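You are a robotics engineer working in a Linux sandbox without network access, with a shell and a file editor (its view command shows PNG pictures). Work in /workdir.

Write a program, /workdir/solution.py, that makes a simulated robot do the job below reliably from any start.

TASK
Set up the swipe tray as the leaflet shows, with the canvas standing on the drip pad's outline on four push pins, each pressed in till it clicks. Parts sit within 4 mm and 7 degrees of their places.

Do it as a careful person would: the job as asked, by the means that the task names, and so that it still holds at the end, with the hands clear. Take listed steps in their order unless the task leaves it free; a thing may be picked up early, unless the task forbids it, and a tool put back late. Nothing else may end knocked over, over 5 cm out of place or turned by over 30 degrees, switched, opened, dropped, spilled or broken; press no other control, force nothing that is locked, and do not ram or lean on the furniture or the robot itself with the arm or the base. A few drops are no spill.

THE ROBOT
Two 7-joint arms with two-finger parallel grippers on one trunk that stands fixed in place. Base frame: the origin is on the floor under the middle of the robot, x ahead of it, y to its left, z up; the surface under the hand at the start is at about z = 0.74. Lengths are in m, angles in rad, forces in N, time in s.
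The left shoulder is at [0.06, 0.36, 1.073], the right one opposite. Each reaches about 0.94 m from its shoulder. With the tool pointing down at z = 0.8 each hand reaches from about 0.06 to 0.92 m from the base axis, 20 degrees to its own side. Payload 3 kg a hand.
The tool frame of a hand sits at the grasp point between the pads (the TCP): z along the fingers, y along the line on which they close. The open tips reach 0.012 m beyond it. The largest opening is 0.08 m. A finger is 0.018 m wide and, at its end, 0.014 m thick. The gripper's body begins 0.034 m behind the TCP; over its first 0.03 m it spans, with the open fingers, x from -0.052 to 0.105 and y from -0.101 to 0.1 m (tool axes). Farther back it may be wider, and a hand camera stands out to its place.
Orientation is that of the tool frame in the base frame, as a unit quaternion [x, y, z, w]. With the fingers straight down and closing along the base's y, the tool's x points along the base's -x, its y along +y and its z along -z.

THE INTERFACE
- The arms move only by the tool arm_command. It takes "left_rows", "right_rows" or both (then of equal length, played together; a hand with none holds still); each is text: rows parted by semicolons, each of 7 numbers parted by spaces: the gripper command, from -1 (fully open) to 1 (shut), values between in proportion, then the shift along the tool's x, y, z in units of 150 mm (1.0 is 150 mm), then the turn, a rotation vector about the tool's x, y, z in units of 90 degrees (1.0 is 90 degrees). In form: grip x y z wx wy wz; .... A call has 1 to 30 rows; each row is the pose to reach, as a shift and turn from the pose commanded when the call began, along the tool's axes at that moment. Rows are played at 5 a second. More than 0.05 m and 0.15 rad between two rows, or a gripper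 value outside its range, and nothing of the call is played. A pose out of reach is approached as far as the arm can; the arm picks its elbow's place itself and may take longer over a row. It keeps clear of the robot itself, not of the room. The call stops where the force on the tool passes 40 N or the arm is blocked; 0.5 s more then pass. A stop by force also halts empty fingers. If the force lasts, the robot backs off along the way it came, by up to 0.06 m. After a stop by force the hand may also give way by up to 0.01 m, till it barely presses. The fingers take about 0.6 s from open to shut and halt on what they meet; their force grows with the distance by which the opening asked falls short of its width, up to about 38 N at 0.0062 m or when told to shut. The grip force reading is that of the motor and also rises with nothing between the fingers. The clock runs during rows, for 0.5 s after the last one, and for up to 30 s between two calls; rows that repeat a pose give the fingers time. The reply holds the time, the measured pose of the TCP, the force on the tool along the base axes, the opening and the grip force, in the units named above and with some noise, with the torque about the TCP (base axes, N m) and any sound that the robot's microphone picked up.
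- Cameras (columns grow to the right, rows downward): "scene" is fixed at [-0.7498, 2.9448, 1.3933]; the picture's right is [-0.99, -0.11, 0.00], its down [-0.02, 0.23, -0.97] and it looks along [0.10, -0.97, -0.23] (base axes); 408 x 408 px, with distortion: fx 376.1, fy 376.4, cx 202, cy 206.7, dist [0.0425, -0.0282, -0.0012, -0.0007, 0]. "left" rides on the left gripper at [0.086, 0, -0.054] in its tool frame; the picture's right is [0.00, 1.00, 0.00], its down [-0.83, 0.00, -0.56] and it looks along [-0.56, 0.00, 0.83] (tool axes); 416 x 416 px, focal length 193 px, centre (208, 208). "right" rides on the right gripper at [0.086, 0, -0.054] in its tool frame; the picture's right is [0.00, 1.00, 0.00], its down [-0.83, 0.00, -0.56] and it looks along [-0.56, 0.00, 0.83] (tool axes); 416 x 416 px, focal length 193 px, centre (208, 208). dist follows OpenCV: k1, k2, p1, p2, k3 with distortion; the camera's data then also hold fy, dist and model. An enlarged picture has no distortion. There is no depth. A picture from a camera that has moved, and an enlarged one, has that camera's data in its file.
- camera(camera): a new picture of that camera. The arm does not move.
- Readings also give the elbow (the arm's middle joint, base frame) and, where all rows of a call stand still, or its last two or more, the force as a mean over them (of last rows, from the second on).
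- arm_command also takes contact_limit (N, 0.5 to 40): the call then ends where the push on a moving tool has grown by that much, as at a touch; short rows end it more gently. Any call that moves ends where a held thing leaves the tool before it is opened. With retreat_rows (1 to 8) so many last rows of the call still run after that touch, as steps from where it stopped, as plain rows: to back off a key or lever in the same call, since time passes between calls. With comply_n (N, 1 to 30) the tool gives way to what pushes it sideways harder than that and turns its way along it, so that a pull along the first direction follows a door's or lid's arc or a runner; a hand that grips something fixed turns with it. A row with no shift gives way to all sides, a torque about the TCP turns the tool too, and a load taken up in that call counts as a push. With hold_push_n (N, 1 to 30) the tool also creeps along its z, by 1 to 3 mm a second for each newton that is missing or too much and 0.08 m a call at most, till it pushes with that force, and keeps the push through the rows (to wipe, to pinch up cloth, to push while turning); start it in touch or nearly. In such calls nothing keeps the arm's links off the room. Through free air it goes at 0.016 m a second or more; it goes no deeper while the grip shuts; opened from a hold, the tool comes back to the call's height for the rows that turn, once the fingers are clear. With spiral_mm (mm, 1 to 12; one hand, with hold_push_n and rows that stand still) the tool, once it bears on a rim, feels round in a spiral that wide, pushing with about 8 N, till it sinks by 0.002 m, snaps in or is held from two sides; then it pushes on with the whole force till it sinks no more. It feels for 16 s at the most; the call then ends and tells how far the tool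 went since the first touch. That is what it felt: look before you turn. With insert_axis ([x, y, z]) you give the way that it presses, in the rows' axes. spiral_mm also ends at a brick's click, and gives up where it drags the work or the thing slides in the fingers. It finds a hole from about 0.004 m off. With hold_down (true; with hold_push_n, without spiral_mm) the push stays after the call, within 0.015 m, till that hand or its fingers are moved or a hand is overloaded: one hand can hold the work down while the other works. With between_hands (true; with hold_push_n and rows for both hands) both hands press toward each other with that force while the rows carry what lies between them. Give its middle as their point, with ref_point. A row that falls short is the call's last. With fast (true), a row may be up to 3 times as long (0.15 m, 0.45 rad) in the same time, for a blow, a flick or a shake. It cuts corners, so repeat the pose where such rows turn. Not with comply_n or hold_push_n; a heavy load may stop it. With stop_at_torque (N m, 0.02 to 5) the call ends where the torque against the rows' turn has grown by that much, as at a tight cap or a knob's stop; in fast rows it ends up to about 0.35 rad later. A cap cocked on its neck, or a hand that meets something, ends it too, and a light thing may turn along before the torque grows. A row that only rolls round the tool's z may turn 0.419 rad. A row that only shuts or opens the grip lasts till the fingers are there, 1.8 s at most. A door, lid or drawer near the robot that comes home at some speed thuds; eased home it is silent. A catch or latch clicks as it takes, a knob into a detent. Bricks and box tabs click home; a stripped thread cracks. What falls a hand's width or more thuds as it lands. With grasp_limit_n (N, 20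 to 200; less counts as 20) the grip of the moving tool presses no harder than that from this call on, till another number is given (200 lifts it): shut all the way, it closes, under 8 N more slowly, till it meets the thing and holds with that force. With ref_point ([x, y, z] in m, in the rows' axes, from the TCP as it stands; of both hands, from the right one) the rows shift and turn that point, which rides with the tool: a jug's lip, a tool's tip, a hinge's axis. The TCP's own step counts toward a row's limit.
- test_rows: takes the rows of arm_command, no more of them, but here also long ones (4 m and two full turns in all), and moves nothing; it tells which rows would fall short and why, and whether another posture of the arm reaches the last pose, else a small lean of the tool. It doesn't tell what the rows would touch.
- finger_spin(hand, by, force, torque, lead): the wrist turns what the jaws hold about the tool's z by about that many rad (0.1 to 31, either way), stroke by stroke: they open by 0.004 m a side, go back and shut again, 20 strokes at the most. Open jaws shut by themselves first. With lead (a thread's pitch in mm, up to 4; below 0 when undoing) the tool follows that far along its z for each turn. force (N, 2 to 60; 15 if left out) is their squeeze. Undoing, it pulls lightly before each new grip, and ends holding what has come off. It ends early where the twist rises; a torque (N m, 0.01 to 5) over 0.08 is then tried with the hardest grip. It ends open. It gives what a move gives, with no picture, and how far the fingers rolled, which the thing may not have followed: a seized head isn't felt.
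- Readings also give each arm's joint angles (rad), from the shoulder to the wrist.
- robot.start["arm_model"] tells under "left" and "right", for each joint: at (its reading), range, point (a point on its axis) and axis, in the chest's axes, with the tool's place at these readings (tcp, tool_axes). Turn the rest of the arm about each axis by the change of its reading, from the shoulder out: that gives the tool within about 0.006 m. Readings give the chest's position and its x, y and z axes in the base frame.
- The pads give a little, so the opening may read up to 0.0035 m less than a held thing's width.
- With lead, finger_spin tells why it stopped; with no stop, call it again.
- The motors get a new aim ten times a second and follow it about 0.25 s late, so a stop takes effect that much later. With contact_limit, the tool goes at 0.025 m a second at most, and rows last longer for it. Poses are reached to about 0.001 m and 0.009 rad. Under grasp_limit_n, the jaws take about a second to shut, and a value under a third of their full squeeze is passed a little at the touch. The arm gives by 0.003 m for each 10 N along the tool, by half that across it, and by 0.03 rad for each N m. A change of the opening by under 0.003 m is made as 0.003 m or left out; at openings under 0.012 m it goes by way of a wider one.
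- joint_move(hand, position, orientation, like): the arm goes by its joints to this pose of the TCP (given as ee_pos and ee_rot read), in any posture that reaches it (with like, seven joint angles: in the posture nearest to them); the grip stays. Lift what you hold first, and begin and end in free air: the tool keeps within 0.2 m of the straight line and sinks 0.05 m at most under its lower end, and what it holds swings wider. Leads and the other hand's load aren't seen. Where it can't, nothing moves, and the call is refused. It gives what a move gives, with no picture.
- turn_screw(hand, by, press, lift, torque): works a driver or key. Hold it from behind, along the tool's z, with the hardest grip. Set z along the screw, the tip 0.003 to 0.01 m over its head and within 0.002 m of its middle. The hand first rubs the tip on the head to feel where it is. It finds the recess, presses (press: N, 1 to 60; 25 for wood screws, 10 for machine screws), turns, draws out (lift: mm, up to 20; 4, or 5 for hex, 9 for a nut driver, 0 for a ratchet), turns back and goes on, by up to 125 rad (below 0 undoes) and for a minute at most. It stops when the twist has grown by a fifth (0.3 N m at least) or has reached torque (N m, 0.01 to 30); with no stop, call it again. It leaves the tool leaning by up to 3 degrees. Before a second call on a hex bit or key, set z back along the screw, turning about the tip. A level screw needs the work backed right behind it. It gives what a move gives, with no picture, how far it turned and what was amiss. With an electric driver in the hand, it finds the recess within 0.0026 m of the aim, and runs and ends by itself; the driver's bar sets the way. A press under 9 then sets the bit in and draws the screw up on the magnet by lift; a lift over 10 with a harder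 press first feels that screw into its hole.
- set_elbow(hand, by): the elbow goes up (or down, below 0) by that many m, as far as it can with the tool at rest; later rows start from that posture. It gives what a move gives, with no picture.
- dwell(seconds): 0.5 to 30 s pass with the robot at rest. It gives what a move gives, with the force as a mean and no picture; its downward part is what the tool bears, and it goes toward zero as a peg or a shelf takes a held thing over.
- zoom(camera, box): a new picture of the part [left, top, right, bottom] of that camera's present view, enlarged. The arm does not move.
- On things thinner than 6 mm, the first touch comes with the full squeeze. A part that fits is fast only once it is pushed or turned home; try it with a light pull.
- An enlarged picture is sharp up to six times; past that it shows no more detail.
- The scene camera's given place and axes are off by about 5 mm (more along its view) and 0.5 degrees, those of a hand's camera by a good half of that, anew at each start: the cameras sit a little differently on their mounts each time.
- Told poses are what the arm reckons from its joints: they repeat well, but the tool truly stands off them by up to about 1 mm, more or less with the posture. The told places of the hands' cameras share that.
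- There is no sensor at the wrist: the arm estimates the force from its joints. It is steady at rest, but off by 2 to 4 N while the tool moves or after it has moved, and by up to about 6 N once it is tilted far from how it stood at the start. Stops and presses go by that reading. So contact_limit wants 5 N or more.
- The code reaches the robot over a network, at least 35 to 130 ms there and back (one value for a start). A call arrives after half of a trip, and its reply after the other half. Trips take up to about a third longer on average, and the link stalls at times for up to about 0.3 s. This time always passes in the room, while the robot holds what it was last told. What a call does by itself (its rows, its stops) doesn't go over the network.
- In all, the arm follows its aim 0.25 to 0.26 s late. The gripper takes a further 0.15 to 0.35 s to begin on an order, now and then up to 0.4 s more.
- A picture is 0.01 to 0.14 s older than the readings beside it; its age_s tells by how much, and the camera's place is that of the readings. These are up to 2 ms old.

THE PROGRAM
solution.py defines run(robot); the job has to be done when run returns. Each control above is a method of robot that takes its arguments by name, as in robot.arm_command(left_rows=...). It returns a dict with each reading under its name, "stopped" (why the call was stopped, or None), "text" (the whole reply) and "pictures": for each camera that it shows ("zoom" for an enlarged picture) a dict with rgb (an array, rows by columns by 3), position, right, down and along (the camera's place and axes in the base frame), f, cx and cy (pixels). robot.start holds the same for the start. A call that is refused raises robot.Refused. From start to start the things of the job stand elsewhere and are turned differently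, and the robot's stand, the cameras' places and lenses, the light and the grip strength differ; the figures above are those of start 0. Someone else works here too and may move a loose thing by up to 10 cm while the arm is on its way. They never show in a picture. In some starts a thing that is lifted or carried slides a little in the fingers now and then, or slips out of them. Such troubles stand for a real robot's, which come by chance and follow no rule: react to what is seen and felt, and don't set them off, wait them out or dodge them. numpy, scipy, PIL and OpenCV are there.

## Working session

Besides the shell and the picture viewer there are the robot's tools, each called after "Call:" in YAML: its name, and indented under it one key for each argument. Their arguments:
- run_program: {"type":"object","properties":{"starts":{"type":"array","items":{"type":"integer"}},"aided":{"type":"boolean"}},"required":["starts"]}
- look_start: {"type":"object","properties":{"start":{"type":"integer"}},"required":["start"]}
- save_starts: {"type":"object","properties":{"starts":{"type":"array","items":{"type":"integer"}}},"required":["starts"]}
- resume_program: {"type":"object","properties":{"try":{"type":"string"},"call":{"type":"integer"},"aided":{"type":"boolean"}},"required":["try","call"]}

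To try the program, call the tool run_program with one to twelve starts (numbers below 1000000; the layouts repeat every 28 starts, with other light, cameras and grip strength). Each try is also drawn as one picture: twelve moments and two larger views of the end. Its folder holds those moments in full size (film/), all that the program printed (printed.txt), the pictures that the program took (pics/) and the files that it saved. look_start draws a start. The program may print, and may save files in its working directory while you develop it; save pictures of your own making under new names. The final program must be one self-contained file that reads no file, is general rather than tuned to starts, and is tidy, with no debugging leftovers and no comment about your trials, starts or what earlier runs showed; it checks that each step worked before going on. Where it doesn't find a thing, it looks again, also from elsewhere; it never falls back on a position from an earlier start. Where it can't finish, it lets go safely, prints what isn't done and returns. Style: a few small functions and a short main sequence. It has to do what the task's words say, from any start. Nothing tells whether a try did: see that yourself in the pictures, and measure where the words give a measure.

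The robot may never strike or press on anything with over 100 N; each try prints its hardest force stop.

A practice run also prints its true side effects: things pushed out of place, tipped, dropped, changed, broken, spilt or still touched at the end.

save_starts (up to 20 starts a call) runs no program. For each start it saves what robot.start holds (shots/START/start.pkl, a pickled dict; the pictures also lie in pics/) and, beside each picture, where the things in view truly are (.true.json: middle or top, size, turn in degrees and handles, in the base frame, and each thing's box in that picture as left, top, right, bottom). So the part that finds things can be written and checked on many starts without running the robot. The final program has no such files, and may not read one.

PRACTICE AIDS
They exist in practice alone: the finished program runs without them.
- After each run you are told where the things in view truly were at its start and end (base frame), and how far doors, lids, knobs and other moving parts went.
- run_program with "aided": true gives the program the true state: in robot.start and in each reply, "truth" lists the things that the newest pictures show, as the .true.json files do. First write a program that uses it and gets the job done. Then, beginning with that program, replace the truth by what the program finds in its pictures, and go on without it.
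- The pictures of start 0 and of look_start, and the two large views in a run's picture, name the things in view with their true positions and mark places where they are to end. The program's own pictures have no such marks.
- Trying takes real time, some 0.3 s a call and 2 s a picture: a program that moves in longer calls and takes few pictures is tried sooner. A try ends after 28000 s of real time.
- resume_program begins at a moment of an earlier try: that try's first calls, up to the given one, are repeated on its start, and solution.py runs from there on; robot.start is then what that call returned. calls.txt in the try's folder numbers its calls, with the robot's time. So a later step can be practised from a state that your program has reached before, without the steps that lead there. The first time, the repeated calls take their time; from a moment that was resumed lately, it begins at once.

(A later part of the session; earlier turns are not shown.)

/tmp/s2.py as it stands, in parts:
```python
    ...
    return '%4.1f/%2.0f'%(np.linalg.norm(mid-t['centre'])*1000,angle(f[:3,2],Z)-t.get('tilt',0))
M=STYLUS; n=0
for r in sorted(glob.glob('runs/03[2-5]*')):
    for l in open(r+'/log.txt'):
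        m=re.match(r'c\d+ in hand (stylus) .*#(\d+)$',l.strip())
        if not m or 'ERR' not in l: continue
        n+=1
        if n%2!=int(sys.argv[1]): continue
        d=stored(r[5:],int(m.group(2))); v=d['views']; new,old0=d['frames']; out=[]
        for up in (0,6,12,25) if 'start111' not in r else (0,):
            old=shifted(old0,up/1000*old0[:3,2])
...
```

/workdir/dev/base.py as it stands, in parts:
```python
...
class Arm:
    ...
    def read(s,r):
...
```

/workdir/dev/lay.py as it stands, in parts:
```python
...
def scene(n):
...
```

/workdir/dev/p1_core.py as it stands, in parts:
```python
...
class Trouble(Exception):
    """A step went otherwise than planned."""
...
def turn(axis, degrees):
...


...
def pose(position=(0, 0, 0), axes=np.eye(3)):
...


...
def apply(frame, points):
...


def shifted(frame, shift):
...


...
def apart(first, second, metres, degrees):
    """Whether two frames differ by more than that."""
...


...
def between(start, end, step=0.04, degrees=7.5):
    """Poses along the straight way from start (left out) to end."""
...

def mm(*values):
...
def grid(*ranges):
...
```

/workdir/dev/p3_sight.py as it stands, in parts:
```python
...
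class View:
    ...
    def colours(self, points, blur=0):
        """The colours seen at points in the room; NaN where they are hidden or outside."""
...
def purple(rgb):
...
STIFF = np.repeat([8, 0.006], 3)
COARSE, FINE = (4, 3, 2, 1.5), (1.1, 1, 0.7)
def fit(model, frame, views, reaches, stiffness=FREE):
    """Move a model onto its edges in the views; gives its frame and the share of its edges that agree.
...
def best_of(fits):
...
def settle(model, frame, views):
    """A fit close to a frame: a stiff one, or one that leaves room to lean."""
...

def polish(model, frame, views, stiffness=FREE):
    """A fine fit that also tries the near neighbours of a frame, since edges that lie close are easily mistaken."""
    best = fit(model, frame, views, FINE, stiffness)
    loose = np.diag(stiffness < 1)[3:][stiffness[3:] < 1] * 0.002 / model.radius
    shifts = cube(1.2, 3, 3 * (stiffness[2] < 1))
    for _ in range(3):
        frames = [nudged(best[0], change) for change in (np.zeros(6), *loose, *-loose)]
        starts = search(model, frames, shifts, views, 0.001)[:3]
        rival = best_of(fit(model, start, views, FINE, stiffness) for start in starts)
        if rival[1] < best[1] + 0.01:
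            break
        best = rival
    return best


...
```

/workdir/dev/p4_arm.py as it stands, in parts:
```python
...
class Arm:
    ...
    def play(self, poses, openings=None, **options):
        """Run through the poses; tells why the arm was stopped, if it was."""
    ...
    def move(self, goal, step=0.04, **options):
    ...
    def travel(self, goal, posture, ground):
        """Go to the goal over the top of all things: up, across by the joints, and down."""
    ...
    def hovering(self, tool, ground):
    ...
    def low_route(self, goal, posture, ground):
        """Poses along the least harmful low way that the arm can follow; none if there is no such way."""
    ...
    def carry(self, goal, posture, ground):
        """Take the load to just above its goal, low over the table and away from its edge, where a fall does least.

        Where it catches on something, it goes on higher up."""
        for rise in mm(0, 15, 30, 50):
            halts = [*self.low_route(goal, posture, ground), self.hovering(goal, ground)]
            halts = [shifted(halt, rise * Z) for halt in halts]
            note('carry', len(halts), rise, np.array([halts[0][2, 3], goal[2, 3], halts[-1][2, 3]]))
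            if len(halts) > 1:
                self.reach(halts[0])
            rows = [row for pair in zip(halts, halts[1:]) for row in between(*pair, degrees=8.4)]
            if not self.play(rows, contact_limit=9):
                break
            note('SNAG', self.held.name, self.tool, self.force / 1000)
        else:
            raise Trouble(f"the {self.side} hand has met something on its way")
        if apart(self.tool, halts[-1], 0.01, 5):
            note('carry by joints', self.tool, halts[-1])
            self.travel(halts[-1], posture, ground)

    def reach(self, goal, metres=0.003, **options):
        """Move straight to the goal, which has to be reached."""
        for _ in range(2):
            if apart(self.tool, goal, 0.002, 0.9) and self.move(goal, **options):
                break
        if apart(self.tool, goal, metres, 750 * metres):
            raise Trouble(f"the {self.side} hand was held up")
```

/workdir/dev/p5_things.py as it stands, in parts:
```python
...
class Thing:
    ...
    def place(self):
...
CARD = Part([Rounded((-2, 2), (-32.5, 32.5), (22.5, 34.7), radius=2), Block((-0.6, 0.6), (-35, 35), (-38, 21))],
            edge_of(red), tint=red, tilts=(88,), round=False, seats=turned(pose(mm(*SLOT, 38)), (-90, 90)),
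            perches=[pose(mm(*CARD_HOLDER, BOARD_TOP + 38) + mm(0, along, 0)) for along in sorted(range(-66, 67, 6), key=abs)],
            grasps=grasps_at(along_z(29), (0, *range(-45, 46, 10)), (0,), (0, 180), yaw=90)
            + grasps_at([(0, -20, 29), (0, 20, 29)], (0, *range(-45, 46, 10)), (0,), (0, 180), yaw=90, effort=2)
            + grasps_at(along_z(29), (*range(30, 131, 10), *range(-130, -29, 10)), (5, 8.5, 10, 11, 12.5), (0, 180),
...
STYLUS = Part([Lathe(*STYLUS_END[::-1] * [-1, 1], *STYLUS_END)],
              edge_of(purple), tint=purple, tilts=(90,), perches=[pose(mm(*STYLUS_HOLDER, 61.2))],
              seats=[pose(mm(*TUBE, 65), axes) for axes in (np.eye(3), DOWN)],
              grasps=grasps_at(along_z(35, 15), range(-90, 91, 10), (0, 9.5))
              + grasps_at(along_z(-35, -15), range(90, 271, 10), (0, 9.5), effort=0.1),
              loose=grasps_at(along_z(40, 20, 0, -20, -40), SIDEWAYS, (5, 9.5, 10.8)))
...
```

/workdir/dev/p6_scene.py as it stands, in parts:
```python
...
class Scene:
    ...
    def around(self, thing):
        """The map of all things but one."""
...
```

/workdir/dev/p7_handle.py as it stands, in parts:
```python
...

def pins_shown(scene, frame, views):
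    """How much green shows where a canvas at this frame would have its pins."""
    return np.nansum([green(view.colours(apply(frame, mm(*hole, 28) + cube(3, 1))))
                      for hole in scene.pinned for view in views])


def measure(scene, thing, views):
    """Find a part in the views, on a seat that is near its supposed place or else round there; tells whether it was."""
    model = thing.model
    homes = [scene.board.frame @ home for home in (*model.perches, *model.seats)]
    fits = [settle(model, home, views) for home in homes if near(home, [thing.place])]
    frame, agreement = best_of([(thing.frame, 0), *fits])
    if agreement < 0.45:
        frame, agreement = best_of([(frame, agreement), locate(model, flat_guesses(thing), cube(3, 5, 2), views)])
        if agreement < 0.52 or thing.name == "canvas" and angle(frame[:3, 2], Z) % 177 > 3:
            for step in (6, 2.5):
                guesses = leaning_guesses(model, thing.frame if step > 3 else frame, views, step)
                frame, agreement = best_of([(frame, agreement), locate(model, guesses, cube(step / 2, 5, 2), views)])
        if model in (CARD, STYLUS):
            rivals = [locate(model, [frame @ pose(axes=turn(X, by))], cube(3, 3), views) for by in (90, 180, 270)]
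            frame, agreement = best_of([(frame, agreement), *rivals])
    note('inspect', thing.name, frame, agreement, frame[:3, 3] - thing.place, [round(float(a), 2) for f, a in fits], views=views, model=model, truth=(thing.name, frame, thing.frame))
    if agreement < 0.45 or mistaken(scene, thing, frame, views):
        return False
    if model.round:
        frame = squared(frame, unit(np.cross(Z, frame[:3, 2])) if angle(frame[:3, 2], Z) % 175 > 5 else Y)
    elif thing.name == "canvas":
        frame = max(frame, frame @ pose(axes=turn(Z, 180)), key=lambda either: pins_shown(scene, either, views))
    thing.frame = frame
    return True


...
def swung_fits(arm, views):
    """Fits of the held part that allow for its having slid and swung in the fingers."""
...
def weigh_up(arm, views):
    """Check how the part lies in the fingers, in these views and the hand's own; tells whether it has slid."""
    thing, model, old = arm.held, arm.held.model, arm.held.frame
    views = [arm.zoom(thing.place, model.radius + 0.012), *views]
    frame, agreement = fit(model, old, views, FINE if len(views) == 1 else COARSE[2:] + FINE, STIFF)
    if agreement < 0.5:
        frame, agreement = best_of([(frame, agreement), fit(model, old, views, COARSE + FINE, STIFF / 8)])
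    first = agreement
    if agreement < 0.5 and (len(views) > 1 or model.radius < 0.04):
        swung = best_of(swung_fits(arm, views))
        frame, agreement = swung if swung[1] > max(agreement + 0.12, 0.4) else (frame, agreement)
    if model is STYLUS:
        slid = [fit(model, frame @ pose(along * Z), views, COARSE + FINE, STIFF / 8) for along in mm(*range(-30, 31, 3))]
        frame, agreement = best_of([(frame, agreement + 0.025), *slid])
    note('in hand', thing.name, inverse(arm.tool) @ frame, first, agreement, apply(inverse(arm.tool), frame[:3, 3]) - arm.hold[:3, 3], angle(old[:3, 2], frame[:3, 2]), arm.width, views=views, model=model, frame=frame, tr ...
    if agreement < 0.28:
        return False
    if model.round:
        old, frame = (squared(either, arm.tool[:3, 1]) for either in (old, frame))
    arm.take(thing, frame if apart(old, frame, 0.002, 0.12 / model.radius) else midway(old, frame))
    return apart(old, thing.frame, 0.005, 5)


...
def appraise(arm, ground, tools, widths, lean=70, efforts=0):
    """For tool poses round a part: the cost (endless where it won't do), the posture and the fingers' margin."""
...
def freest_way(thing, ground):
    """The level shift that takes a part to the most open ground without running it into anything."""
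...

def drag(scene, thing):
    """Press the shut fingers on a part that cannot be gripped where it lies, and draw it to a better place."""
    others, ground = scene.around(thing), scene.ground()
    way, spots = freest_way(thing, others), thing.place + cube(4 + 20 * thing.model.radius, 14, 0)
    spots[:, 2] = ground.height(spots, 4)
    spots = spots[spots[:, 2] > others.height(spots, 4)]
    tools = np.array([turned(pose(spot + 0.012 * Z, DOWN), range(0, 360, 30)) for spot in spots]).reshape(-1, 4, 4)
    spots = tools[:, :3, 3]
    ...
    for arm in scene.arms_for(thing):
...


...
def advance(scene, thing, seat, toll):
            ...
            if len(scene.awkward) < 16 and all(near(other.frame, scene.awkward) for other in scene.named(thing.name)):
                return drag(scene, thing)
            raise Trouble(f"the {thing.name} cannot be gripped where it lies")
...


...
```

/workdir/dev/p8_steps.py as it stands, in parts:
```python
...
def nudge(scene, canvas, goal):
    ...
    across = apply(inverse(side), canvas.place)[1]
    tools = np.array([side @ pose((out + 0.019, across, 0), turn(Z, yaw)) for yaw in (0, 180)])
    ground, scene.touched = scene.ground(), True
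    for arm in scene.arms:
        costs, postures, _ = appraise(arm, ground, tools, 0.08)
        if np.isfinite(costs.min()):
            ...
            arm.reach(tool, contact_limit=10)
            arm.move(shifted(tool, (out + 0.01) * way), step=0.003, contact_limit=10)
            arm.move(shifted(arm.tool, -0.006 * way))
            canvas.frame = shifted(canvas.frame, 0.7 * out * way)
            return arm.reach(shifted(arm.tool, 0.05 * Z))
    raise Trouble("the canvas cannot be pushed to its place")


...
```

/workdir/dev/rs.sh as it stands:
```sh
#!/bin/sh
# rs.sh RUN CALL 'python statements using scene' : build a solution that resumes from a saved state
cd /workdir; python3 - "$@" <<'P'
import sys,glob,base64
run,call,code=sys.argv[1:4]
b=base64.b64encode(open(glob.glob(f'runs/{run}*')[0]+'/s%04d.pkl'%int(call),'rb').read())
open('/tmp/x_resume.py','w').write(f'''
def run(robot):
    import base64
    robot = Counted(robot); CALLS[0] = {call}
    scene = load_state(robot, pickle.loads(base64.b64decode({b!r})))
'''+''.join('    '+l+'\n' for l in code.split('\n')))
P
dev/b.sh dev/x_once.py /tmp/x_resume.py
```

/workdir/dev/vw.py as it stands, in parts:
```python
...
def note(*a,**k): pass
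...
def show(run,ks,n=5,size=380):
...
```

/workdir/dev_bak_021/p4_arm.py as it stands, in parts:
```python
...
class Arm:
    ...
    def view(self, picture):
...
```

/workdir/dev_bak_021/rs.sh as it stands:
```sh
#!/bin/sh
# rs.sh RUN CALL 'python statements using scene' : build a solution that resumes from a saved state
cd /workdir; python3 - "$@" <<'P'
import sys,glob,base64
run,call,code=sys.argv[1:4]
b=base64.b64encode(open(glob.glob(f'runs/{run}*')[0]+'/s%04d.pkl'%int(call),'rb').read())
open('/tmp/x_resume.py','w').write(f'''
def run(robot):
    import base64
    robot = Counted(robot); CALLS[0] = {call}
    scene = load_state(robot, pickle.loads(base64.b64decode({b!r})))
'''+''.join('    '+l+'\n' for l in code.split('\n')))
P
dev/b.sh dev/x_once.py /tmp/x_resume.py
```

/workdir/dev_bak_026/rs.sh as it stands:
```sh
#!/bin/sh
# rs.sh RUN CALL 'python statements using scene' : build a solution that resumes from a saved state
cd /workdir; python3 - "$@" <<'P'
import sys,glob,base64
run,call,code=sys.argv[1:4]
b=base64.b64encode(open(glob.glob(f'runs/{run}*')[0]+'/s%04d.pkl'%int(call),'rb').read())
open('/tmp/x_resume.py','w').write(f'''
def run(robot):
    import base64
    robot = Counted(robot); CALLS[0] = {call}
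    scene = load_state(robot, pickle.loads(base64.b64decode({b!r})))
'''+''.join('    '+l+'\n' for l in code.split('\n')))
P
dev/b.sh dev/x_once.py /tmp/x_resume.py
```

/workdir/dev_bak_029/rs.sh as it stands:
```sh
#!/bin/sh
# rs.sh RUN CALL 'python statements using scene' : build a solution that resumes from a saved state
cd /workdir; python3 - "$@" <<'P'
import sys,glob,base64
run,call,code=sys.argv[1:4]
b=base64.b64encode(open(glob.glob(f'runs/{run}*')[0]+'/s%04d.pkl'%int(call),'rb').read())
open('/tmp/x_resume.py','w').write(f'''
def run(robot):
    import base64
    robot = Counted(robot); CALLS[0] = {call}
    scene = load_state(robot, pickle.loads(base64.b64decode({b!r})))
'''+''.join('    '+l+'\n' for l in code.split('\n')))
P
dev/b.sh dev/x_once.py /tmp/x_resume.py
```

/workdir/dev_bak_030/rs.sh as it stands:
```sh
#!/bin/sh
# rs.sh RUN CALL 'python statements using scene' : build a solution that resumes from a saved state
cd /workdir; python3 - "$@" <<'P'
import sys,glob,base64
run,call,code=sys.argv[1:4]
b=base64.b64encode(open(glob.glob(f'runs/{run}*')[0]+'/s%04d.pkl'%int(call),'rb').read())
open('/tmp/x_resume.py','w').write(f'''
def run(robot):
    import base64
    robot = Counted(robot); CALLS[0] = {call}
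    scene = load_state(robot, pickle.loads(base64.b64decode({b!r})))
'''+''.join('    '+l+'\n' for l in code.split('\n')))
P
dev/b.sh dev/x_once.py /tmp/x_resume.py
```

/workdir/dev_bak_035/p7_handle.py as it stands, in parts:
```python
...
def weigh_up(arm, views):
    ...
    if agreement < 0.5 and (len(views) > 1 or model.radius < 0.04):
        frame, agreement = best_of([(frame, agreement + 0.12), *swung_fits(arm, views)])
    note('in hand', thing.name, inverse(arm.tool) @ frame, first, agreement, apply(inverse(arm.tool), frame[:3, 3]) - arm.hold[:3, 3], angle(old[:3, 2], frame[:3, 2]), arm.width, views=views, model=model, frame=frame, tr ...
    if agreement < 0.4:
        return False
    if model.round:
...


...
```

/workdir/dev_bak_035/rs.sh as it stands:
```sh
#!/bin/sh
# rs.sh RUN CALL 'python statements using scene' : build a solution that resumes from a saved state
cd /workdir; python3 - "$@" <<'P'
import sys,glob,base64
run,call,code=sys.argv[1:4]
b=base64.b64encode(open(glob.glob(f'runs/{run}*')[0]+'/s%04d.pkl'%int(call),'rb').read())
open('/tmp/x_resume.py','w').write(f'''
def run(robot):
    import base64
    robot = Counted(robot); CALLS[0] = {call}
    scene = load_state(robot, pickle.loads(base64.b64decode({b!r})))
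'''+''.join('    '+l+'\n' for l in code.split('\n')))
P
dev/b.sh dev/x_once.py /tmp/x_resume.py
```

```bash
cd /workdir && python3 - <<'E'
from dev.ed import *
sub('p7_handle.py','        swung = best_of(swung_fits','    note(\'in hand\'','''        frame, agreement = best_of([(frame, agreement + 0.12), *swung_fits(arm, views)])
    if model is STYLUS:
        frame, agreement = rod_fit(model, frame, views)
''')
rep('p7_handle.py','agreement < 0.28:','agreement < 0.4:')
rep('p7_handle.py','''        if model in (CARD, STYLUS):
''','''        if model is STYLUS:
            frame, agreement = best_of([(frame, agreement), rod_fit(model, frame, views)])
        if model is CARD:
''')
rep('p3_sight.py','def polish(','''def rod_fit(model, frame, views):
    """A fit that also tries a rod farther along its length, which its outline hardly tells."""
    slid = [fit(model, frame @ pose(along * Z), views, COARSE + FINE, STIFF / 8) for along in mm(*range(-30, 31, 3))]
    frame, agreement = settle(model, frame, views)
    return best_of([(frame, agreement + 0.025), *slid])


def polish(''')
sub('p4_arm.py','        for rise in mm(0, 15, 30, 50):','    def reach(','''        for rise in mm(0, 15, 30, 50):
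            route = [shifted(halt, rise * Z) for halt in self.low_route(goal, posture, ground)]
            end = shifted(self.hovering(goal, ground), rise * Z)
            note('carry', len(route), rise, np.array([self.tool[2, 3], goal[2, 3], end[2, 3]]))
            if route and route[0][2, 3] > self.tool[2, 3]:
                self.reach(route.pop(0))
            rows = [row for pair in zip([self.tool, *route], [*route, end]) for row in between(*pair, degrees=8.4)]
            if not route or not self.play(rows, contact_limit=9):
                break
            note('SNAG', self.held.name, self.tool, self.force / 1000)
        else:
            raise Trouble(f"the {self.side} hand has met something on its way")
        if apart(self.tool, end, 0.01, 5):
            note('carry by joints', self.tool, end)
            self.travel(end, posture, ground)

''')
rep('p7_handle.py','''def drag(scene, thing):
    """Press the shut fingers on a part that cannot be gripped where it lies, and draw it to a better place."""
''','''def drag(scene, thing, way):
    """Press the shut fingers on a part that cannot be got at from its sides, and draw it along a way."""
''')
rep('p7_handle.py','way, spots = freest_way(thing, others), thing.place + cube','spots = thing.place + cube')
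rep('p7_handle.py','return drag(scene, thing)','return drag(scene, thing, freest_way(thing, scene.around(thing)))')
rep('p8_steps.py','''    tools = np.array([side @ pose((out + 0.019, across, 0), turn(Z, yaw)) for yaw in (0, 180)])
''','''    offers = grid(mm(0, -10, 10, -20, 20, -30, 30), mm(19, 14), (0, 180))
    tools = np.array([side @ pose((out + gap, across + aside, 0), turn(Z, yaw)) for aside, gap, yaw in offers])
''')
rep('p8_steps.py','appraise(arm, ground, tools, 0.08)','appraise(arm, ground, tools, 0.08, efforts=np.abs(offers) @ [30, -60, 0])')
rep('p8_steps.py','''            arm.move(shifted(tool, (out + 0.01) * way), step=0.003, contact_limit=10)
''','''            arm.move(shifted(tool, (out + offers[costs.argmin(), 1] - 0.009) * way), step=0.003, contact_limit=10)
''')
rep('p8_steps.py','''    raise Trouble("the canvas cannot be pushed to its place")
''','''    return drag(scene, canvas, (goal[:3, 3] - canvas.place) * [1, 1, 0])
''')
E
sed -i 's/g,b=best_of(fit.*/g,b=rod_fit(M,f,v)/; s/for up in (0,6,12,25)/for up in (0,-8,12)/' /tmp/s2.py
python3 /tmp/s2.py 0 > /tmp/o1 & time python3 /tmp/s2.py 1 > /tmp/o2; wait; cat /tmp/o1 /tmp/o2 | sort | cut -c1-120; sed -n 428,440p runs/035_start111/log.txt | cut -c1-200
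```

```text
032_start79 148 2 |  1.1/-180 0.60  1.3/-180 +0.03 |  5.7/-180 0.49  4.0/-179 +0.13 | 10.2/-180 0.41  2.2/-180 +0.17
032_start80 291 2 |  1.6/-179 0.61  1.5/-179 +0.02 |  5.1/-180 0.52  1.8/-180 +0.09 | 11.5/-180 0.47  2.4/-180 +0.15
032_start82 139 2 |  5.4/ 1 0.44 21.3/ 0 +0.08 |  9.1/ 1 0.49 22.5/ 1 +0.03 | 13.9/ 1 0.42 18.9/ 0 +0.08
033_start100 126 2 |  1.7/ 0 0.65  1.7/ 0 +0.03 |  7.5/ 0 0.56  1.5/ 0 +0.11 | 12.7/ 1 0.59  1.5/ 0 +0.08
033_start101 140 2 |  0.8/ 0 0.62  1.1/ 1 +0.03 |  7.5/ 0 0.51  0.9/ 0 +0.11 | 12.4/ 0 0.54  1.1/ 0 +0.08
033_start102 127 2 |  1.0/-1 0.62  1.1/-1 +0.03 |  7.8/ 1 0.52  1.1/-1 +0.10 | 12.2/-1 0.57  1.2/-1 +0.06
033_start103 116 2 |  0.6/ 0 0.69  0.4/ 0 +0.03 |  7.6/ 1 0.53  0.2/ 0 +0.17 | 12.2/ 0 0.61  0.1/ 0 +0.09
033_start104 151 2 |  1.0/ 0 0.59  1.0/ 0 +0.04 |  7.3/ 0 0.50  1.0/ 0 +0.11 | 12.6/ 0 0.53  1.0/ 0 +0.09
033_start105 123 2 |  0.6/-1 0.60  0.5/-1 +0.04 |  7.3/-1 0.52  0.5/-1 +0.09 | 12.6/-1 0.54  1.0/-1 +0.07
033_start106 130 2 |  0.4/ 0 0.56  1.1/ 0 +0.08 |  7.5/ 1 0.47  1.3/ 0 +0.14 | 11.8/ 1 0.52  1.1/ 0 +0.10
033_start107 118 2 |  0.5/ 0 0.56  0.5/ 0 +0.03 |  7.3/ 1 0.45  1.5/ 0 +0.12 | 11.3/ 0 0.48  1.4/ 0 +0.09
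034_start108 112 2 |  0.7/ 0 0.62  0.9/ 0 +0.04 |  9.3/ 3 0.51  0.7/ 0 +0.13 | 11.5/ 1 0.52  0.9/ 0 +0.11
034_start109 122 2 |  0.5/ 0 0.63  0.6/ 0 +0.03 |  7.6/ 1 0.50  0.6/ 0 +0.13 | 11.7/ 0 0.56  0.8/ 0 +0.07
034_start110 114 2 |  0.8/ 0 0.63  0.7/ 0 +0.03 |  8.6/ 0 0.51  0.9/ 0 +0.12 | 11.3/ 0 0.60  1.0/ 0 +0.04
034_start111 146 2 |  0.8/ 0 0.62  1.0/ 0 +0.03
034_start112 124 2 |  0.8/ 0 0.64  0.8/ 0 +0.02 | 10.8/ 1 0.52  1.0/ 1 +0.11 | 11.7/ 0 0.52  1.0/ 1 +0.12
034_start113 122 2 |  0.7/ 0 0.61  0.6/ 0 +0.04 |  6.8/ 0 0.49  0.7/ 0 +0.14 | 12.4/ 0 0.52  0.7/ 0 +0.11
034_start114 130 2 |  1.5/ 0 0.59  1.4/ 0 +0.03 |  6.9/ 0 0.50  1.6/ 1 +0.09 | 12.7/ 1 0.56 11.4/ 1 +0.05
034_start115 103 2 |  0.8/ 0 0.62  1.0/ 0 +0.03 | 11.5/ 0 0.47  1.2/ 0 +0.15 | 11.3/ 0 0.51  1.3/ 0 +0.11
034_start116 118 2 |  0.4/ 0 0.62  0.5/ 0 +0.03 |  7.4/ 0 0.52  0.8/ 0 +0.11 | 12.1/ 0 0.57  1.1/ 0 +0.06
034_start117 147 2 |  1.0/ 0 0.60  1.1/ 0 +0.03 |  7.5/ 1 0.51  1.6/ 1 +0.10 | 12.1/ 0 0.56  1.3/ 0 +0.05
035_start111 128 2 | 29.3/-1 0.56  0.6/ 0 +0.05
035_start111 130 2 | 26.4/ 0 0.60  0.5/ 0 +0.07
035_start111 132 2 | 24.7/-0 0.51  1.0/-0 +0.10
035_start111 134 2 | 24.9/-0 0.49  1.3/ 0 +0.14
035_start111 136 2 | 23.2/ 1 0.53  1.5/ 1 +0.13
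035_start111 138 2 | 23.6/-2 0.55  1.1/ 0 +0.22
035_start111 144 2 | 35.5/-24 0.16 28.4/-24 +0.03
035_start111 153 2 |  0.9/-0 0.69  0.5/-0 +0.05
035_start111 155 2 |  0.6/ 0 0.66  0.4/ 0 +0.05
035_start113 123 2 |  0.5/ 0 0.62  0.4/ 0 +0.03 |  7.7/ 0 0.51  0.6/ 0 +0.13 | 12.1/ 1 0.51  2.2/ 1 +0.12
035_start117 109 2 |  1.3/ 0 0.60  1.2/ 0 +0.06 |  7.0/ 1 0.51  1.1/ 0 +0.13 | 12.8/ 1 0.55  1.1/ 0 +0.09
035_start118 112 2 |  1.2/ 0 0.62  1.0/ 0 +0.04 |  7.4/ 1 0.51  1.4/ 1 +0.13 | 12.4/ 0 0.54  1.2/ 0 +0.10
035_start119 134 2 |  0.4/-0 0.66  0.5/-0 +0.02 |  7.5/ 0 0.53  0.9/-0 +0.12 | 12.4/ 0 0.57  0.6/-0 +0.05
035_start120 110 2 |  0.3/ 0 0.61  0.5/ 0 +0.03 | 11.1/ 2 0.51  0.5/ 0 +0.10 | 12.2/ 0 0.52  0.5/ 0 +0.09
035_start121 113 2 |  1.1/ 0 0.63  1.4/ 0 +0.03 | 12.0/ 1 0.52  1.5/ 0 +0.11 | 10.9/ 1 0.52  1.6/ 0 +0.11
035_start122 109 2 |  0.7/ 1 0.65  0.8/ 1 +0.03 | 10.6/ 1 0.53  1.9/ 4 +0.10 | 12.1/ 1 0.54  0.8/ 1 +0.11
035_start123 111 2 |  1.4/ 0 0.61  1.7/ 1 +0.04 |  8.0/ 1 0.51  2.1/ 1 +0.13 | 11.8/ 1 0.55  1.9/ 1 +0.08
c795 down [0.0, 0.0, 0.0] [-0.3, 0.2, 0.4] [-0.3, 3.4, 2.1] 
c802 inspect stylus [478.0 -245.1 818.2 | tilt 2.7 dir -42.0 yaw -0.1] 0.5631 [1.3, -1.1, -0.4] [0.56] ERR [-0.0, -0.1, 0.2] [-1.3, 1.0, 0.5] tilt 2/2.7/0.1 #156
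c802 STEP pin_canvas 1 0 244.1 
c802 STEP pin_canvas 2 0 244.1 
c802 STEP pin_canvas 3 0 244.1 
c802 STEP pin_canvas 4 0 244.1 
c802 STEP stand_canvas 0 244.1 
c807 inspect canvas [470.5 -96.1 783.3 | tilt 179.2 dir -6.8 yaw -91.5] 0.7737 [-6.8, -8.8, -0.1] [] ERR [-0.5, -0.1, -1.7] [6.3, 8.6, -1.6] tilt 179/179.2/179.7 #157
c807 outline [476.7 -86.7 752.0 | tilt 0.0 dir -33.1 yaw -0.2] 0.9426 [-0.7, -0.7, -1.0] #158
c807 TROUBLE the canvas cannot be pushed to its place nudge:1960 < stand_canvas:1979 < persist:2152 
c811 board [477.2 -86.6 753.1 | tilt 0.0 dir -30.4 yaw -0.3] 0.9674 0.9674 [-0.1, -0.5, -0.0] #159
c816 board anew [477.4 -86.0 753.1 | tilt 0.0 dir -32.9 yaw -0.1] 0.9086 [0.2, 0.5, -0.0] #160
c823 survey (75, 0) [477.4 -86.0 753.1 | tilt 0.0 dir -32.9 yaw -0.1] #161
real	0m30.092s
user	0m29.828s
sys	0m0.028s
```

```bash
cd /workdir && python3 - <<'E'
s=open('/tmp/s2.py').read()
s=s.replace('M=STYLUS; n=0','''M=STYLUS; n=0
def rod_fit(model, frame, views):
    axis = apply(frame, mm(*range(-84, 85))[:, None] * Z)
    tints = np.nan_to_num([np.minimum(model.tint(view.colours(axis, 1)),0.6) - 0.2 for view in views]).sum(0)
    slides=np.arange(-30,31)
    along = slides[np.argmax(np.convolve(tints, np.ones(109), "valid")-0.1*np.abs(slides))]
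    return settle(model, frame @ pose(mm(0,0,along)), views)
''')
open('/tmp/s3.py','w').write(s)
E
python3 /tmp/s3.py 0 > /tmp/o1 & time python3 /tmp/s3.py 1 > /tmp/o2; wait; cat /tmp/o1 /tmp/o2 | sort | cut -c1-120; python3 - <<'E'
from dev.st import *
show('032_start82',[139],n=2,size=600)
E
```

```text
032_start79 148 2 |  1.1/-180 0.60  2.2/-180 -0.01 |  5.7/-180 0.49  3.0/-180 +0.10 | 10.2/-180 0.41  2.2/-180 +0.17
032_start80 291 2 |  1.6/-179 0.61  1.1/-180 -0.01 |  5.1/-180 0.52  1.2/-180 +0.08 | 11.5/-180 0.47  1.1/-180 +0.14
032_start82 139 2 |  5.4/ 1 0.44  8.8/ 0 +0.03 |  9.1/ 1 0.49  8.5/ 0 -0.00 | 13.9/ 1 0.42  8.8/ 0 +0.04
033_start100 126 2 |  1.7/ 0 0.65  1.5/ 0 +0.02 |  7.5/ 0 0.56  1.5/ 0 +0.11 | 12.7/ 1 0.59  1.6/ 0 +0.08
033_start101 140 2 |  0.8/ 0 0.62  1.0/ 0 +0.00 |  7.5/ 0 0.51  1.0/ 0 +0.11 | 12.4/ 0 0.54  1.1/ 0 +0.08
033_start102 127 2 |  1.0/-1 0.62  1.2/-1 -0.00 |  7.8/ 1 0.52  1.2/-1 +0.10 | 12.2/-1 0.57  1.2/-1 +0.05
033_start103 116 2 |  0.6/ 0 0.69  0.3/ 0 +0.01 |  7.6/ 1 0.53  0.3/ 0 +0.16 | 12.2/ 0 0.61  0.3/ 0 +0.09
033_start104 151 2 |  1.0/ 0 0.59  1.0/ 0 +0.02 |  7.3/ 0 0.50  1.0/ 0 +0.11 | 12.6/ 0 0.53  1.0/ 0 +0.09
033_start105 123 2 |  0.6/-1 0.60  0.5/-1 +0.01 |  7.3/-1 0.52  0.5/-1 +0.09 | 12.6/-1 0.54  0.5/-1 +0.06
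033_start106 130 2 |  0.4/ 0 0.56  1.3/ 0 +0.05 |  7.5/ 1 0.47  1.4/ 0 +0.14 | 11.8/ 1 0.52  1.3/ 0 +0.10
033_start107 118 2 |  0.5/ 0 0.56  1.1/ 0 -0.00 |  7.3/ 1 0.45  1.2/ 0 +0.14 | 11.3/ 0 0.48  1.4/ 0 +0.10
034_start108 112 2 |  0.7/ 0 0.62  0.9/ 0 +0.01 |  9.3/ 3 0.51  0.8/ 0 +0.12 | 11.5/ 1 0.52  0.9/ 0 +0.11
034_start109 122 2 |  0.5/ 0 0.63  0.6/ 0 +0.00 |  7.6/ 1 0.50  0.6/ 0 +0.13 | 11.7/ 0 0.56  0.6/ 0 +0.07
034_start110 114 2 |  0.8/ 0 0.63  0.9/ 0 +0.01 |  8.6/ 0 0.51  0.9/ 0 +0.12 | 11.3/ 0 0.60  0.9/ 0 +0.03
034_start111 146 2 |  0.8/ 0 0.62  1.4/ 0 -0.00
034_start112 124 2 |  0.8/ 0 0.64  1.0/ 0 -0.02 | 10.8/ 1 0.52  1.0/ 0 +0.11 | 11.7/ 0 0.52  1.0/ 0 +0.11
034_start113 122 2 |  0.7/ 0 0.61  0.6/ 0 +0.02 |  6.8/ 0 0.49  0.6/ 0 +0.14 | 12.4/ 0 0.52  0.6/ 0 +0.11
034_start114 130 2 |  1.5/ 0 0.59  1.5/ 1 +0.00 |  6.9/ 0 0.50  1.5/ 1 +0.09 | 12.7/ 1 0.56  1.5/ 1 +0.04
034_start115 103 2 |  0.8/ 0 0.62  1.1/ 0 +0.00 | 11.5/ 0 0.47  1.2/ 0 +0.15 | 11.3/ 0 0.51  1.1/ 0 +0.11
034_start116 118 2 |  0.4/ 0 0.62  0.5/ 0 +0.00 |  7.4/ 0 0.52  0.5/ 0 +0.10 | 12.1/ 0 0.57  0.7/ 0 +0.04
034_start117 147 2 |  1.0/ 0 0.60  1.2/ 0 +0.01 |  7.5/ 1 0.51  1.2/ 0 +0.10 | 12.1/ 0 0.56  1.2/ 0 +0.04
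035_start111 128 2 | 29.3/-1 0.56  0.4/ 0 +0.06
035_start111 130 2 | 26.4/ 0 0.60  0.5/ 0 +0.07
035_start111 132 2 | 24.7/-0 0.51  0.9/-0 +0.09
035_start111 134 2 | 24.9/-0 0.49  1.0/-0 +0.12
035_start111 136 2 | 23.2/ 1 0.53  1.3/ 1 +0.12
035_start111 138 2 | 23.6/-2 0.55  0.8/ 0 +0.22
035_start111 144 2 | 35.5/-24 0.16 58.9/-24 +0.02
035_start111 153 2 |  0.9/-0 0.69  0.5/-0 +0.02
035_start111 155 2 |  0.6/ 0 0.66  0.4/ 0 +0.03
035_start113 123 2 |  0.5/ 0 0.62  0.5/ 0 +0.01 |  7.7/ 0 0.51  0.4/ 0 +0.12 | 12.1/ 1 0.51  0.5/ 0 +0.11
035_start117 109 2 |  1.3/ 0 0.60  1.1/ 0 +0.04 |  7.0/ 1 0.51  1.1/ 0 +0.13 | 12.8/ 1 0.55  1.1/ 0 +0.08
035_start118 112 2 |  1.2/ 0 0.62  1.2/ 0 +0.01 |  7.4/ 1 0.51  1.1/ 0 +0.13 | 12.4/ 0 0.54  1.1/ 0 +0.09
035_start119 134 2 |  0.4/-0 0.66  0.3/-0 -0.02 |  7.5/ 0 0.53  0.3/-0 +0.11 | 12.4/ 0 0.57  0.3/-0 +0.06
035_start120 110 2 |  0.3/ 0 0.61  0.5/ 0 +0.00 | 11.1/ 2 0.51  0.5/ 0 +0.10 | 12.2/ 0 0.52  0.5/ 0 +0.09
035_start121 113 2 |  1.1/ 0 0.63  1.4/ 0 +0.00 | 12.0/ 1 0.52  1.5/ 0 +0.11 | 10.9/ 1 0.52  1.4/ 0 +0.11
035_start122 109 2 |  0.7/ 1 0.65  0.7/ 1 +0.00 | 10.6/ 1 0.53  2.1/ 4 +0.09 | 12.1/ 1 0.54  0.7/ 1 +0.11
035_start123 111 2 |  1.4/ 0 0.61  1.9/ 1 +0.02 |  8.0/ 1 0.51  1.9/ 1 +0.12 | 11.8/ 1 0.55  1.9/ 1 +0.08
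real	0m4.575s
user	0m8.757s
sys	0m0.100s
```

View /tmp/a.png

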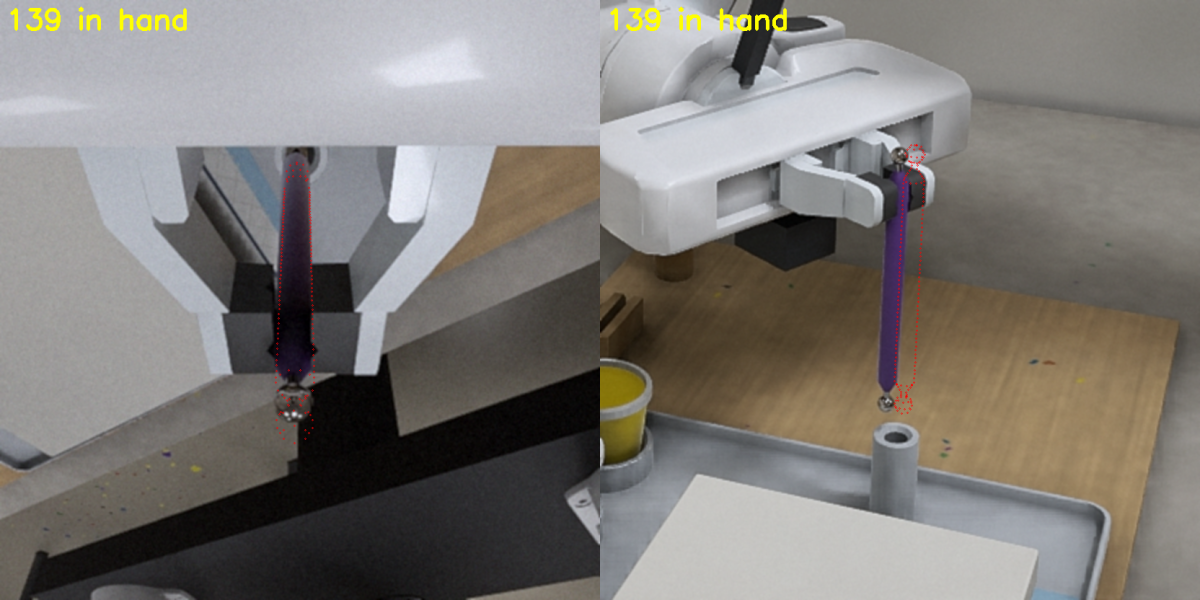

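```bash
cd /workdir && python3 - <<'E'
from dev.ed import *
sub('p3_sight.py','def rod_fit(','def polish(','')
rep('p7_handle.py','def pins_shown(','''def stylus_fit(frame, views):
    """A fit of the stylus, set lengthwise by its purple shaft, as its outline hardly tells how far it has slid."""
    axis, slides = apply(frame, mm(*range(-84, 85))[:, None] * Z), np.arange(-30, 31)
    tints = np.nansum([np.minimum(purple(view.colours(axis, 1)), 0.6) - 0.2 for view in views], 0)
    along = slides[np.argmax(np.convolve(tints, np.ones(109), "valid") - 0.1 * np.abs(slides))]
    return settle(STYLUS, frame @ pose(mm(0, 0, along)), views)


def pins_shown(''')
rep('p7_handle.py','best_of([(frame, agreement), rod_fit(model, frame, views)])','best_of([(frame, agreement), stylus_fit(frame, views)])')
rep('p7_handle.py','frame, agreement = rod_fit(model, frame, views)','frame, agreement = best_of([(frame, agreement - 0.03), stylus_fit(frame, views)])')
E
ls runs/035_start111/s*.pkl | tr '\n' ' '; dev/rs.sh 035_start111 655 'persist(scene, put_in, "stylus")
withdraw(scene)'
```

```text
runs/035_start111/s0000.pkl runs/035_start111/s0052.pkl runs/035_start111/s0113.pkl runs/035_start111/s0152.pkl runs/035_start111/s0208.pkl runs/035_start111/s0288.pkl runs/035_start111/s0366.pkl runs/035_start111/s0416.pkl runs/035_start111/s0423.pkl runs/035_start111/s0448.pkl runs/035_start111/s0474.pkl runs/035_start111/s0500.pkl runs/035_start111/s0526.pkl runs/035_start111/s0557.pkl runs/035_start111/s0589.pkl runs/035_start111/s0630.pkl runs/035_start111/s0655.pkl runs/035_start111/s0773.pkl runs/035_start111/s0802.pkl runs/035_start111/s0823.pkl runs/035_start111/s0843.pkl runs/035_start111/s0863.pkl runs/035_start111/s0883.pkl runs/035_start111/s0903.pkl runs/035_start111/s0923.pkl runs/035_start111/s0943.pkl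 
```

Call:
resume_program:
  try: "035_start111"
  call: 655
  aided: true

```text
start 111: the program ran to its end; ended at 1382 s after 32 calls; force stops 0; side effects: none; picture: runs/036_start111/film.png
truly, at the start (base frame, m): small blank canvas middle [0.511, 0.255, 0.757], turned 91.0 degrees; white paint pot middle [0.59, -0.345, 0.771], turned -90.0 degrees; copper paint pot middle [0.494, -0.35, 0.771], turned -78.0 degrees; teal paint pot middle [0.581, -0.465, 0.771], turned -141.0 degrees; navy paint pot middle [0.413, -0.367, 0.771], turned -131.0 degrees; umber paint pot middle [0.505, -0.44, 0.771], turned -90.0 degrees; yellow paint pot middle [0.414, -0.547, 0.762], turned -170.0 degrees; swipe card middle [0.667, -0.35, 0.787], turned 0.0 degrees; dotting stylus middle [0.664, -0.446, 0.814], turned -90.0 degrees; giant push pin middle [0.625, 0.205, 0.762], turned -153.0 degrees; giant push pin middle [0.783, 0.196, 0.752], turned 38.0 degrees; giant push pin middle [0.677, 0.221, 0.761], turned 42.0 degrees; giant push pin middle [0.645, 0.149, 0.768], turned -90.0 degrees; swipe tray leaflet middle [0.863, -0.048, 0.873], turned -82.0 degrees; swipe tray middle [0.52, -0.085, 0.773], turned -90.0 degrees; swipe board middle [0.535, -0.085, 0.767], turned -90.0 degrees
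truly, at the end (base frame, m): small blank canvas middle [0.478, -0.085, 0.786], turned 90.0 degrees; white paint pot middle [0.62, 0.065, 0.775], turned -120.0 degrees; copper paint pot middle [0.62, 0.005, 0.775], turned -93.0 degrees; teal paint pot middle [0.621, -0.056, 0.775], turned -172.0 degrees; navy paint pot middle [0.621, -0.116, 0.775], turned -145.0 degrees; umber paint pot middle [0.62, -0.177, 0.775], turned -90.0 degrees; yellow paint pot middle [0.621, -0.237, 0.775], turned -11.0 degrees; swipe card middle [0.478, 0.073, 0.791], turned 90.0 degrees; dotting stylus middle [0.479, -0.243, 0.818], turned -70.0 degrees; giant push pin middle [0.539, -0.172, 0.77], turned -56.0 degrees; giant push pin middle [0.539, 0.001, 0.769], turned 122.0 degrees; giant push pin middle [0.417, -0.172, 0.769], turned 45.0 degrees; giant push pin middle [0.417, 0.001, 0.771], turned -91.0 degrees
```

```bash
cd /workdir && cut -c1-220 runs/036_start111/log.txt; dev/rs.sh 035_start111 802 'persist(scene, stand_canvas)
canvas = scene.find("canvas")
drag(scene, canvas, mm(22, 8, 0))
persist(scene, stand_canvas)
withdraw(scene)'
```

```text
c655 STEP put_in stylus 0 1.154 
c660 inspect stylus [665.0 -446.1 814.2 | tilt 1.5 dir -130.8 yaw -0.1] 0.6631 [0.1, 0.5, -0.1] [0.66] ERR [1.0, -0.1, 0.2] [0.9, -0.6, 0.3] tilt 1/1.5/0.0 #0
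c660 plan stylus 0 right 2.194 
c664 confirm [664.8 -446.2 814.2 | tilt 1.5 dir -130.8 yaw 0.0] 0.4636 [-0.2, -0.0, -0.0] #1
c666 gripped right stylus [664.1 -446.8 849.3 | tilt 178.2 dir 37.4 yaw -75.3] [-0.0 -0.0 35.1 | tilt 179.6 dir -66.3 yaw -75.3] 0.0087 0.0092 2 
c667 lifted [0.6, 0.9, -1.5] -0.5 
c667 carry 15 0 [852.7, 853.2, 912.7] 
c670 board [476.9 -87.0 753.1 | tilt 0.0 dir -10.0 yaw -0.3] 0.8074 0.8074 [-0.5, -1.6, -0.0] #2
c672 in hand stylus [2.0 -0.8 57.4 | tilt 174.1 dir 177.1 yaw -75.4] 0.5487 0.6129 [2.0, -0.8, 22.3] 6.082 0.0081 ERR [-1.1, 2.8, 2.5] [-2.9, 4.3, 24.8] tilt 8/6.3/0.3 #3
c672 carry 3 0 [912.9, 875.4, 934.9] 
c675 board [476.7 -86.8 753.1 | tilt 0.0 dir -18.8 yaw -0.2] 0.7998 0.7984 [-0.7, -1.4, -0.0] #4
c677 in hand stylus [2.2 -0.6 60.6 | tilt 174.2 dir 176.9 yaw -180.0] 0.6521 0.6334 [0.2, 0.2, 3.2] 0.05866 0.0081 ERR [-0.9, 3.1, 0.7] [-0.6, 3.1, 3.9] tilt 2/0.3/0.3 #5
c678 over [477.2 -243.4 818.1 | tilt 0.0 dir 14.1 yaw 119.7] [479.0 -247.3 937.8 | tilt 173.8 dir 123.3 yaw -60.2] 8 
c680 down [0.0, 0.0, 0.0] [-0.0, -0.0, 0.0] [-0.3, 0.8, 1.4] 
c686 inspect stylus [479.3 -243.0 818.0 | tilt 177.0 dir -172.7 yaw 179.9] 0.5689 [1.9, 0.8, -0.0] [0.57, 0.57] ERR [0.3, -0.0, 0.0] [-1.6, -0.8, 0.1] tilt 2/177.0/0.4 #6
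```

Call:
resume_program:
  try: "035_start111"
  call: 802
  aided: true

```text
start 111: the program ran to its end; ended at 1690 s after 41 calls; force stops 0; side effects: none; picture: runs/037_start111/film.png
truly, at the start (base frame, m): small blank canvas middle [0.511, 0.255, 0.757], turned 91.0 degrees; white paint pot middle [0.59, -0.345, 0.771], turned -90.0 degrees; copper paint pot middle [0.494, -0.35, 0.771], turned -78.0 degrees; teal paint pot middle [0.581, -0.465, 0.771], turned -141.0 degrees; navy paint pot middle [0.413, -0.367, 0.771], turned -131.0 degrees; umber paint pot middle [0.505, -0.44, 0.771], turned -90.0 degrees; yellow paint pot middle [0.414, -0.547, 0.762], turned -170.0 degrees; swipe card middle [0.667, -0.35, 0.787], turned 0.0 degrees; dotting stylus middle [0.664, -0.446, 0.814], turned -90.0 degrees; giant push pin middle [0.625, 0.205, 0.762], turned -153.0 degrees; giant push pin middle [0.783, 0.196, 0.752], turned 38.0 degrees; giant push pin middle [0.677, 0.221, 0.761], turned 42.0 degrees; giant push pin middle [0.645, 0.149, 0.768], turned -90.0 degrees; swipe tray leaflet middle [0.863, -0.048, 0.873], turned -82.0 degrees; swipe tray middle [0.52, -0.085, 0.773], turned -90.0 degrees; swipe board middle [0.535, -0.085, 0.767], turned -90.0 degrees
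truly, at the end (base frame, m): small blank canvas middle [0.478, -0.084, 0.786], turned 90.0 degrees; white paint pot middle [0.62, 0.065, 0.775], turned -120.0 degrees; copper paint pot middle [0.621, 0.005, 0.775], turned -93.0 degrees; teal paint pot middle [0.621, -0.056, 0.775], turned -172.0 degrees; navy paint pot middle [0.621, -0.116, 0.775], turned -145.0 degrees; umber paint pot middle [0.62, -0.177, 0.775], turned -90.0 degrees; yellow paint pot middle [0.621, -0.237, 0.775], turned -11.0 degrees; swipe card middle [0.478, 0.073, 0.791], turned 90.0 degrees; dotting stylus middle [0.631, -0.306, 0.754], turned -109.0 degrees; giant push pin middle [0.418, -0.17, 0.77], turned 45.0 degrees
```

```bash
cd /workdir && cut -c1-220 runs/037_start111/log.txt; tail -n 45 runs/037_start111/calls.txt | cut -c1-160; ls runs/037_start111/film
```

```text
c802 STEP stand_canvas 0 0.7334 
c807 inspect canvas [478.1 -85.8 783.7 | tilt 180.0 dir -92.8 yaw -90.2] 0.7732 [0.8, 1.6, 0.2] [] ERR [0.1, -0.8, -2.3] [-0.7, -2.4, -2.6] tilt 180/180.0/179.7 #0
c807 outline [477.3 -85.9 751.9 | tilt 0.0 dir -31.4 yaw -0.2] 0.9249 [-0.0, 0.1, -1.1] #1
c811     arm_command ['stopped in row 2 (left hand): the force on the tool changed by as much'] 
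c811 drag canvas [478.1 -85.8 783.7 | tilt 180.0 dir -92.8 yaw -90.2] [478.1 -85.8 804.2 | tilt 180.0 dir 0.0 yaw 30.0] [22.0, 8.0, 0.0] [478.5 -85.6 806.7 | tilt 179.8 dir 149.8 yaw 29.5] [1.7, 2.5, -1.2] 
c812 dragged [498.7 -79.7 806.7 | tilt 179.7 dir 168.2 yaw 29.5] [-3.7, 1.4, 7.7] 
c815 STEP stand_canvas 0 9.275 
c819 inspect canvas [496.1 -80.2 784.0 | tilt 179.6 dir -35.9 yaw -89.9] 0.8763 [-2.6, -0.5, -2.2] [] ERR [0.1, -0.2, -2.0] [2.7, 0.3, 0.2] tilt 180/179.6/180.0 #2
c819 outline [478.0 -86.1 752.1 | tilt 0.0 dir -30.5 yaw -0.2] 0.8525 [0.6, -0.1, -0.9] #3
c823     arm_command ['stopped in row 2 (left hand): the force on the tool changed by as much'] 
c823 drag canvas [496.1 -80.2 784.0 | tilt 179.6 dir -35.9 yaw -89.9] [496.1 -80.2 804.5 | tilt 180.0 dir 0.0 yaw 180.0] [-18.1, -5.9, -0.0] [496.8 -80.8 806.5 | tilt 179.9 dir 180.0 yaw 180.0] [2.3, 2.4, 0.7] 
c824 dragged [481.3 -85.3 806.8 | tilt 179.6 dir -33.6 yaw -179.8] [7.2, 2.2, 6.2] 
c831 inspect canvas [482.2 -85.0 783.8 | tilt 179.9 dir -3.3 yaw 90.1] 0.7923 [0.9, 0.3, -2.4] [] ERR [0.2, 0.0, -2.2] [-0.7, -0.3, 0.3] tilt 180/179.9/179.6 #4
c831 outline [477.6 -86.1 751.8 | tilt 0.0 dir -32.1 yaw -0.2] 0.8033 [0.3, -0.1, -1.2] #5
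c842 inspect canvas [478.5 -84.3 783.7 | tilt 179.8 dir -13.6 yaw 89.7] 0.7748 [-0.3, 0.6, -0.1] [] ERR [0.5, -0.3, -2.3] [0.8, -0.9, -2.2] tilt 180/179.8/179.9 #6
c842 outline [477.7 -86.3 752.0 | tilt 0.0 dir -31.3 yaw -0.2] 0.8291 [0.4, -0.2, -1.1] #7
799 1593.3 s joint_move
800 1593.5 s zoom
801 1597.2 s joint_move
802 1597.4 s zoom
803 1600.1 s joint_move
804 1602.9 s joint_move
805 1603.0 s zoom
806 1606.6 s joint_move
807 1606.7 s zoom
808 1616.6 s joint_move
809 1617.4 s arm_command
810 1618.6 s arm_command
811 1621.7 s arm_command
812 1623.9 s arm_command
813 1624.9 s arm_command
814 1625.7 s arm_command
815 1627.1 s arm_command
816 1628.6 s joint_move
817 1628.7 s zoom
818 1632.7 s joint_move
819 1632.8 s zoom
820 1642.4 s joint_move
821 1643.2 s arm_command
822 1644.6 s arm_command
823 1647.7 s arm_command
824 1649.7 s arm_command
825 1650.7 s arm_command
826 1651.5 s arm_command
827 1653.1 s arm_command
828 1657.2 s joint_move
829 1657.3 s zoom
830 1661.6 s joint_move
831 1661.7 s zoom
832 1666.7 s joint_move
833 1667.5 s arm_command
834 1668.3 s arm_command
835 1670.9 s arm_command
836 1672.5 s arm_command
837 1673.3 s arm_command
838 1674.3 s arm_command
839 1678.2 s joint_move
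840 1678.3 s zoom
841 1682.6 s joint_move
842 1682.7 s zoom
843 1689.8 s joint_move
00_1327s.png
01_1327s.png
02_1400s.png
03_1400s.png
04_1479s.png
05_1479s.png
06_1557s.png
07_1557s.png
08_1642s.png
09_1642s.png
10_1690s.png
11_1690s.png
```

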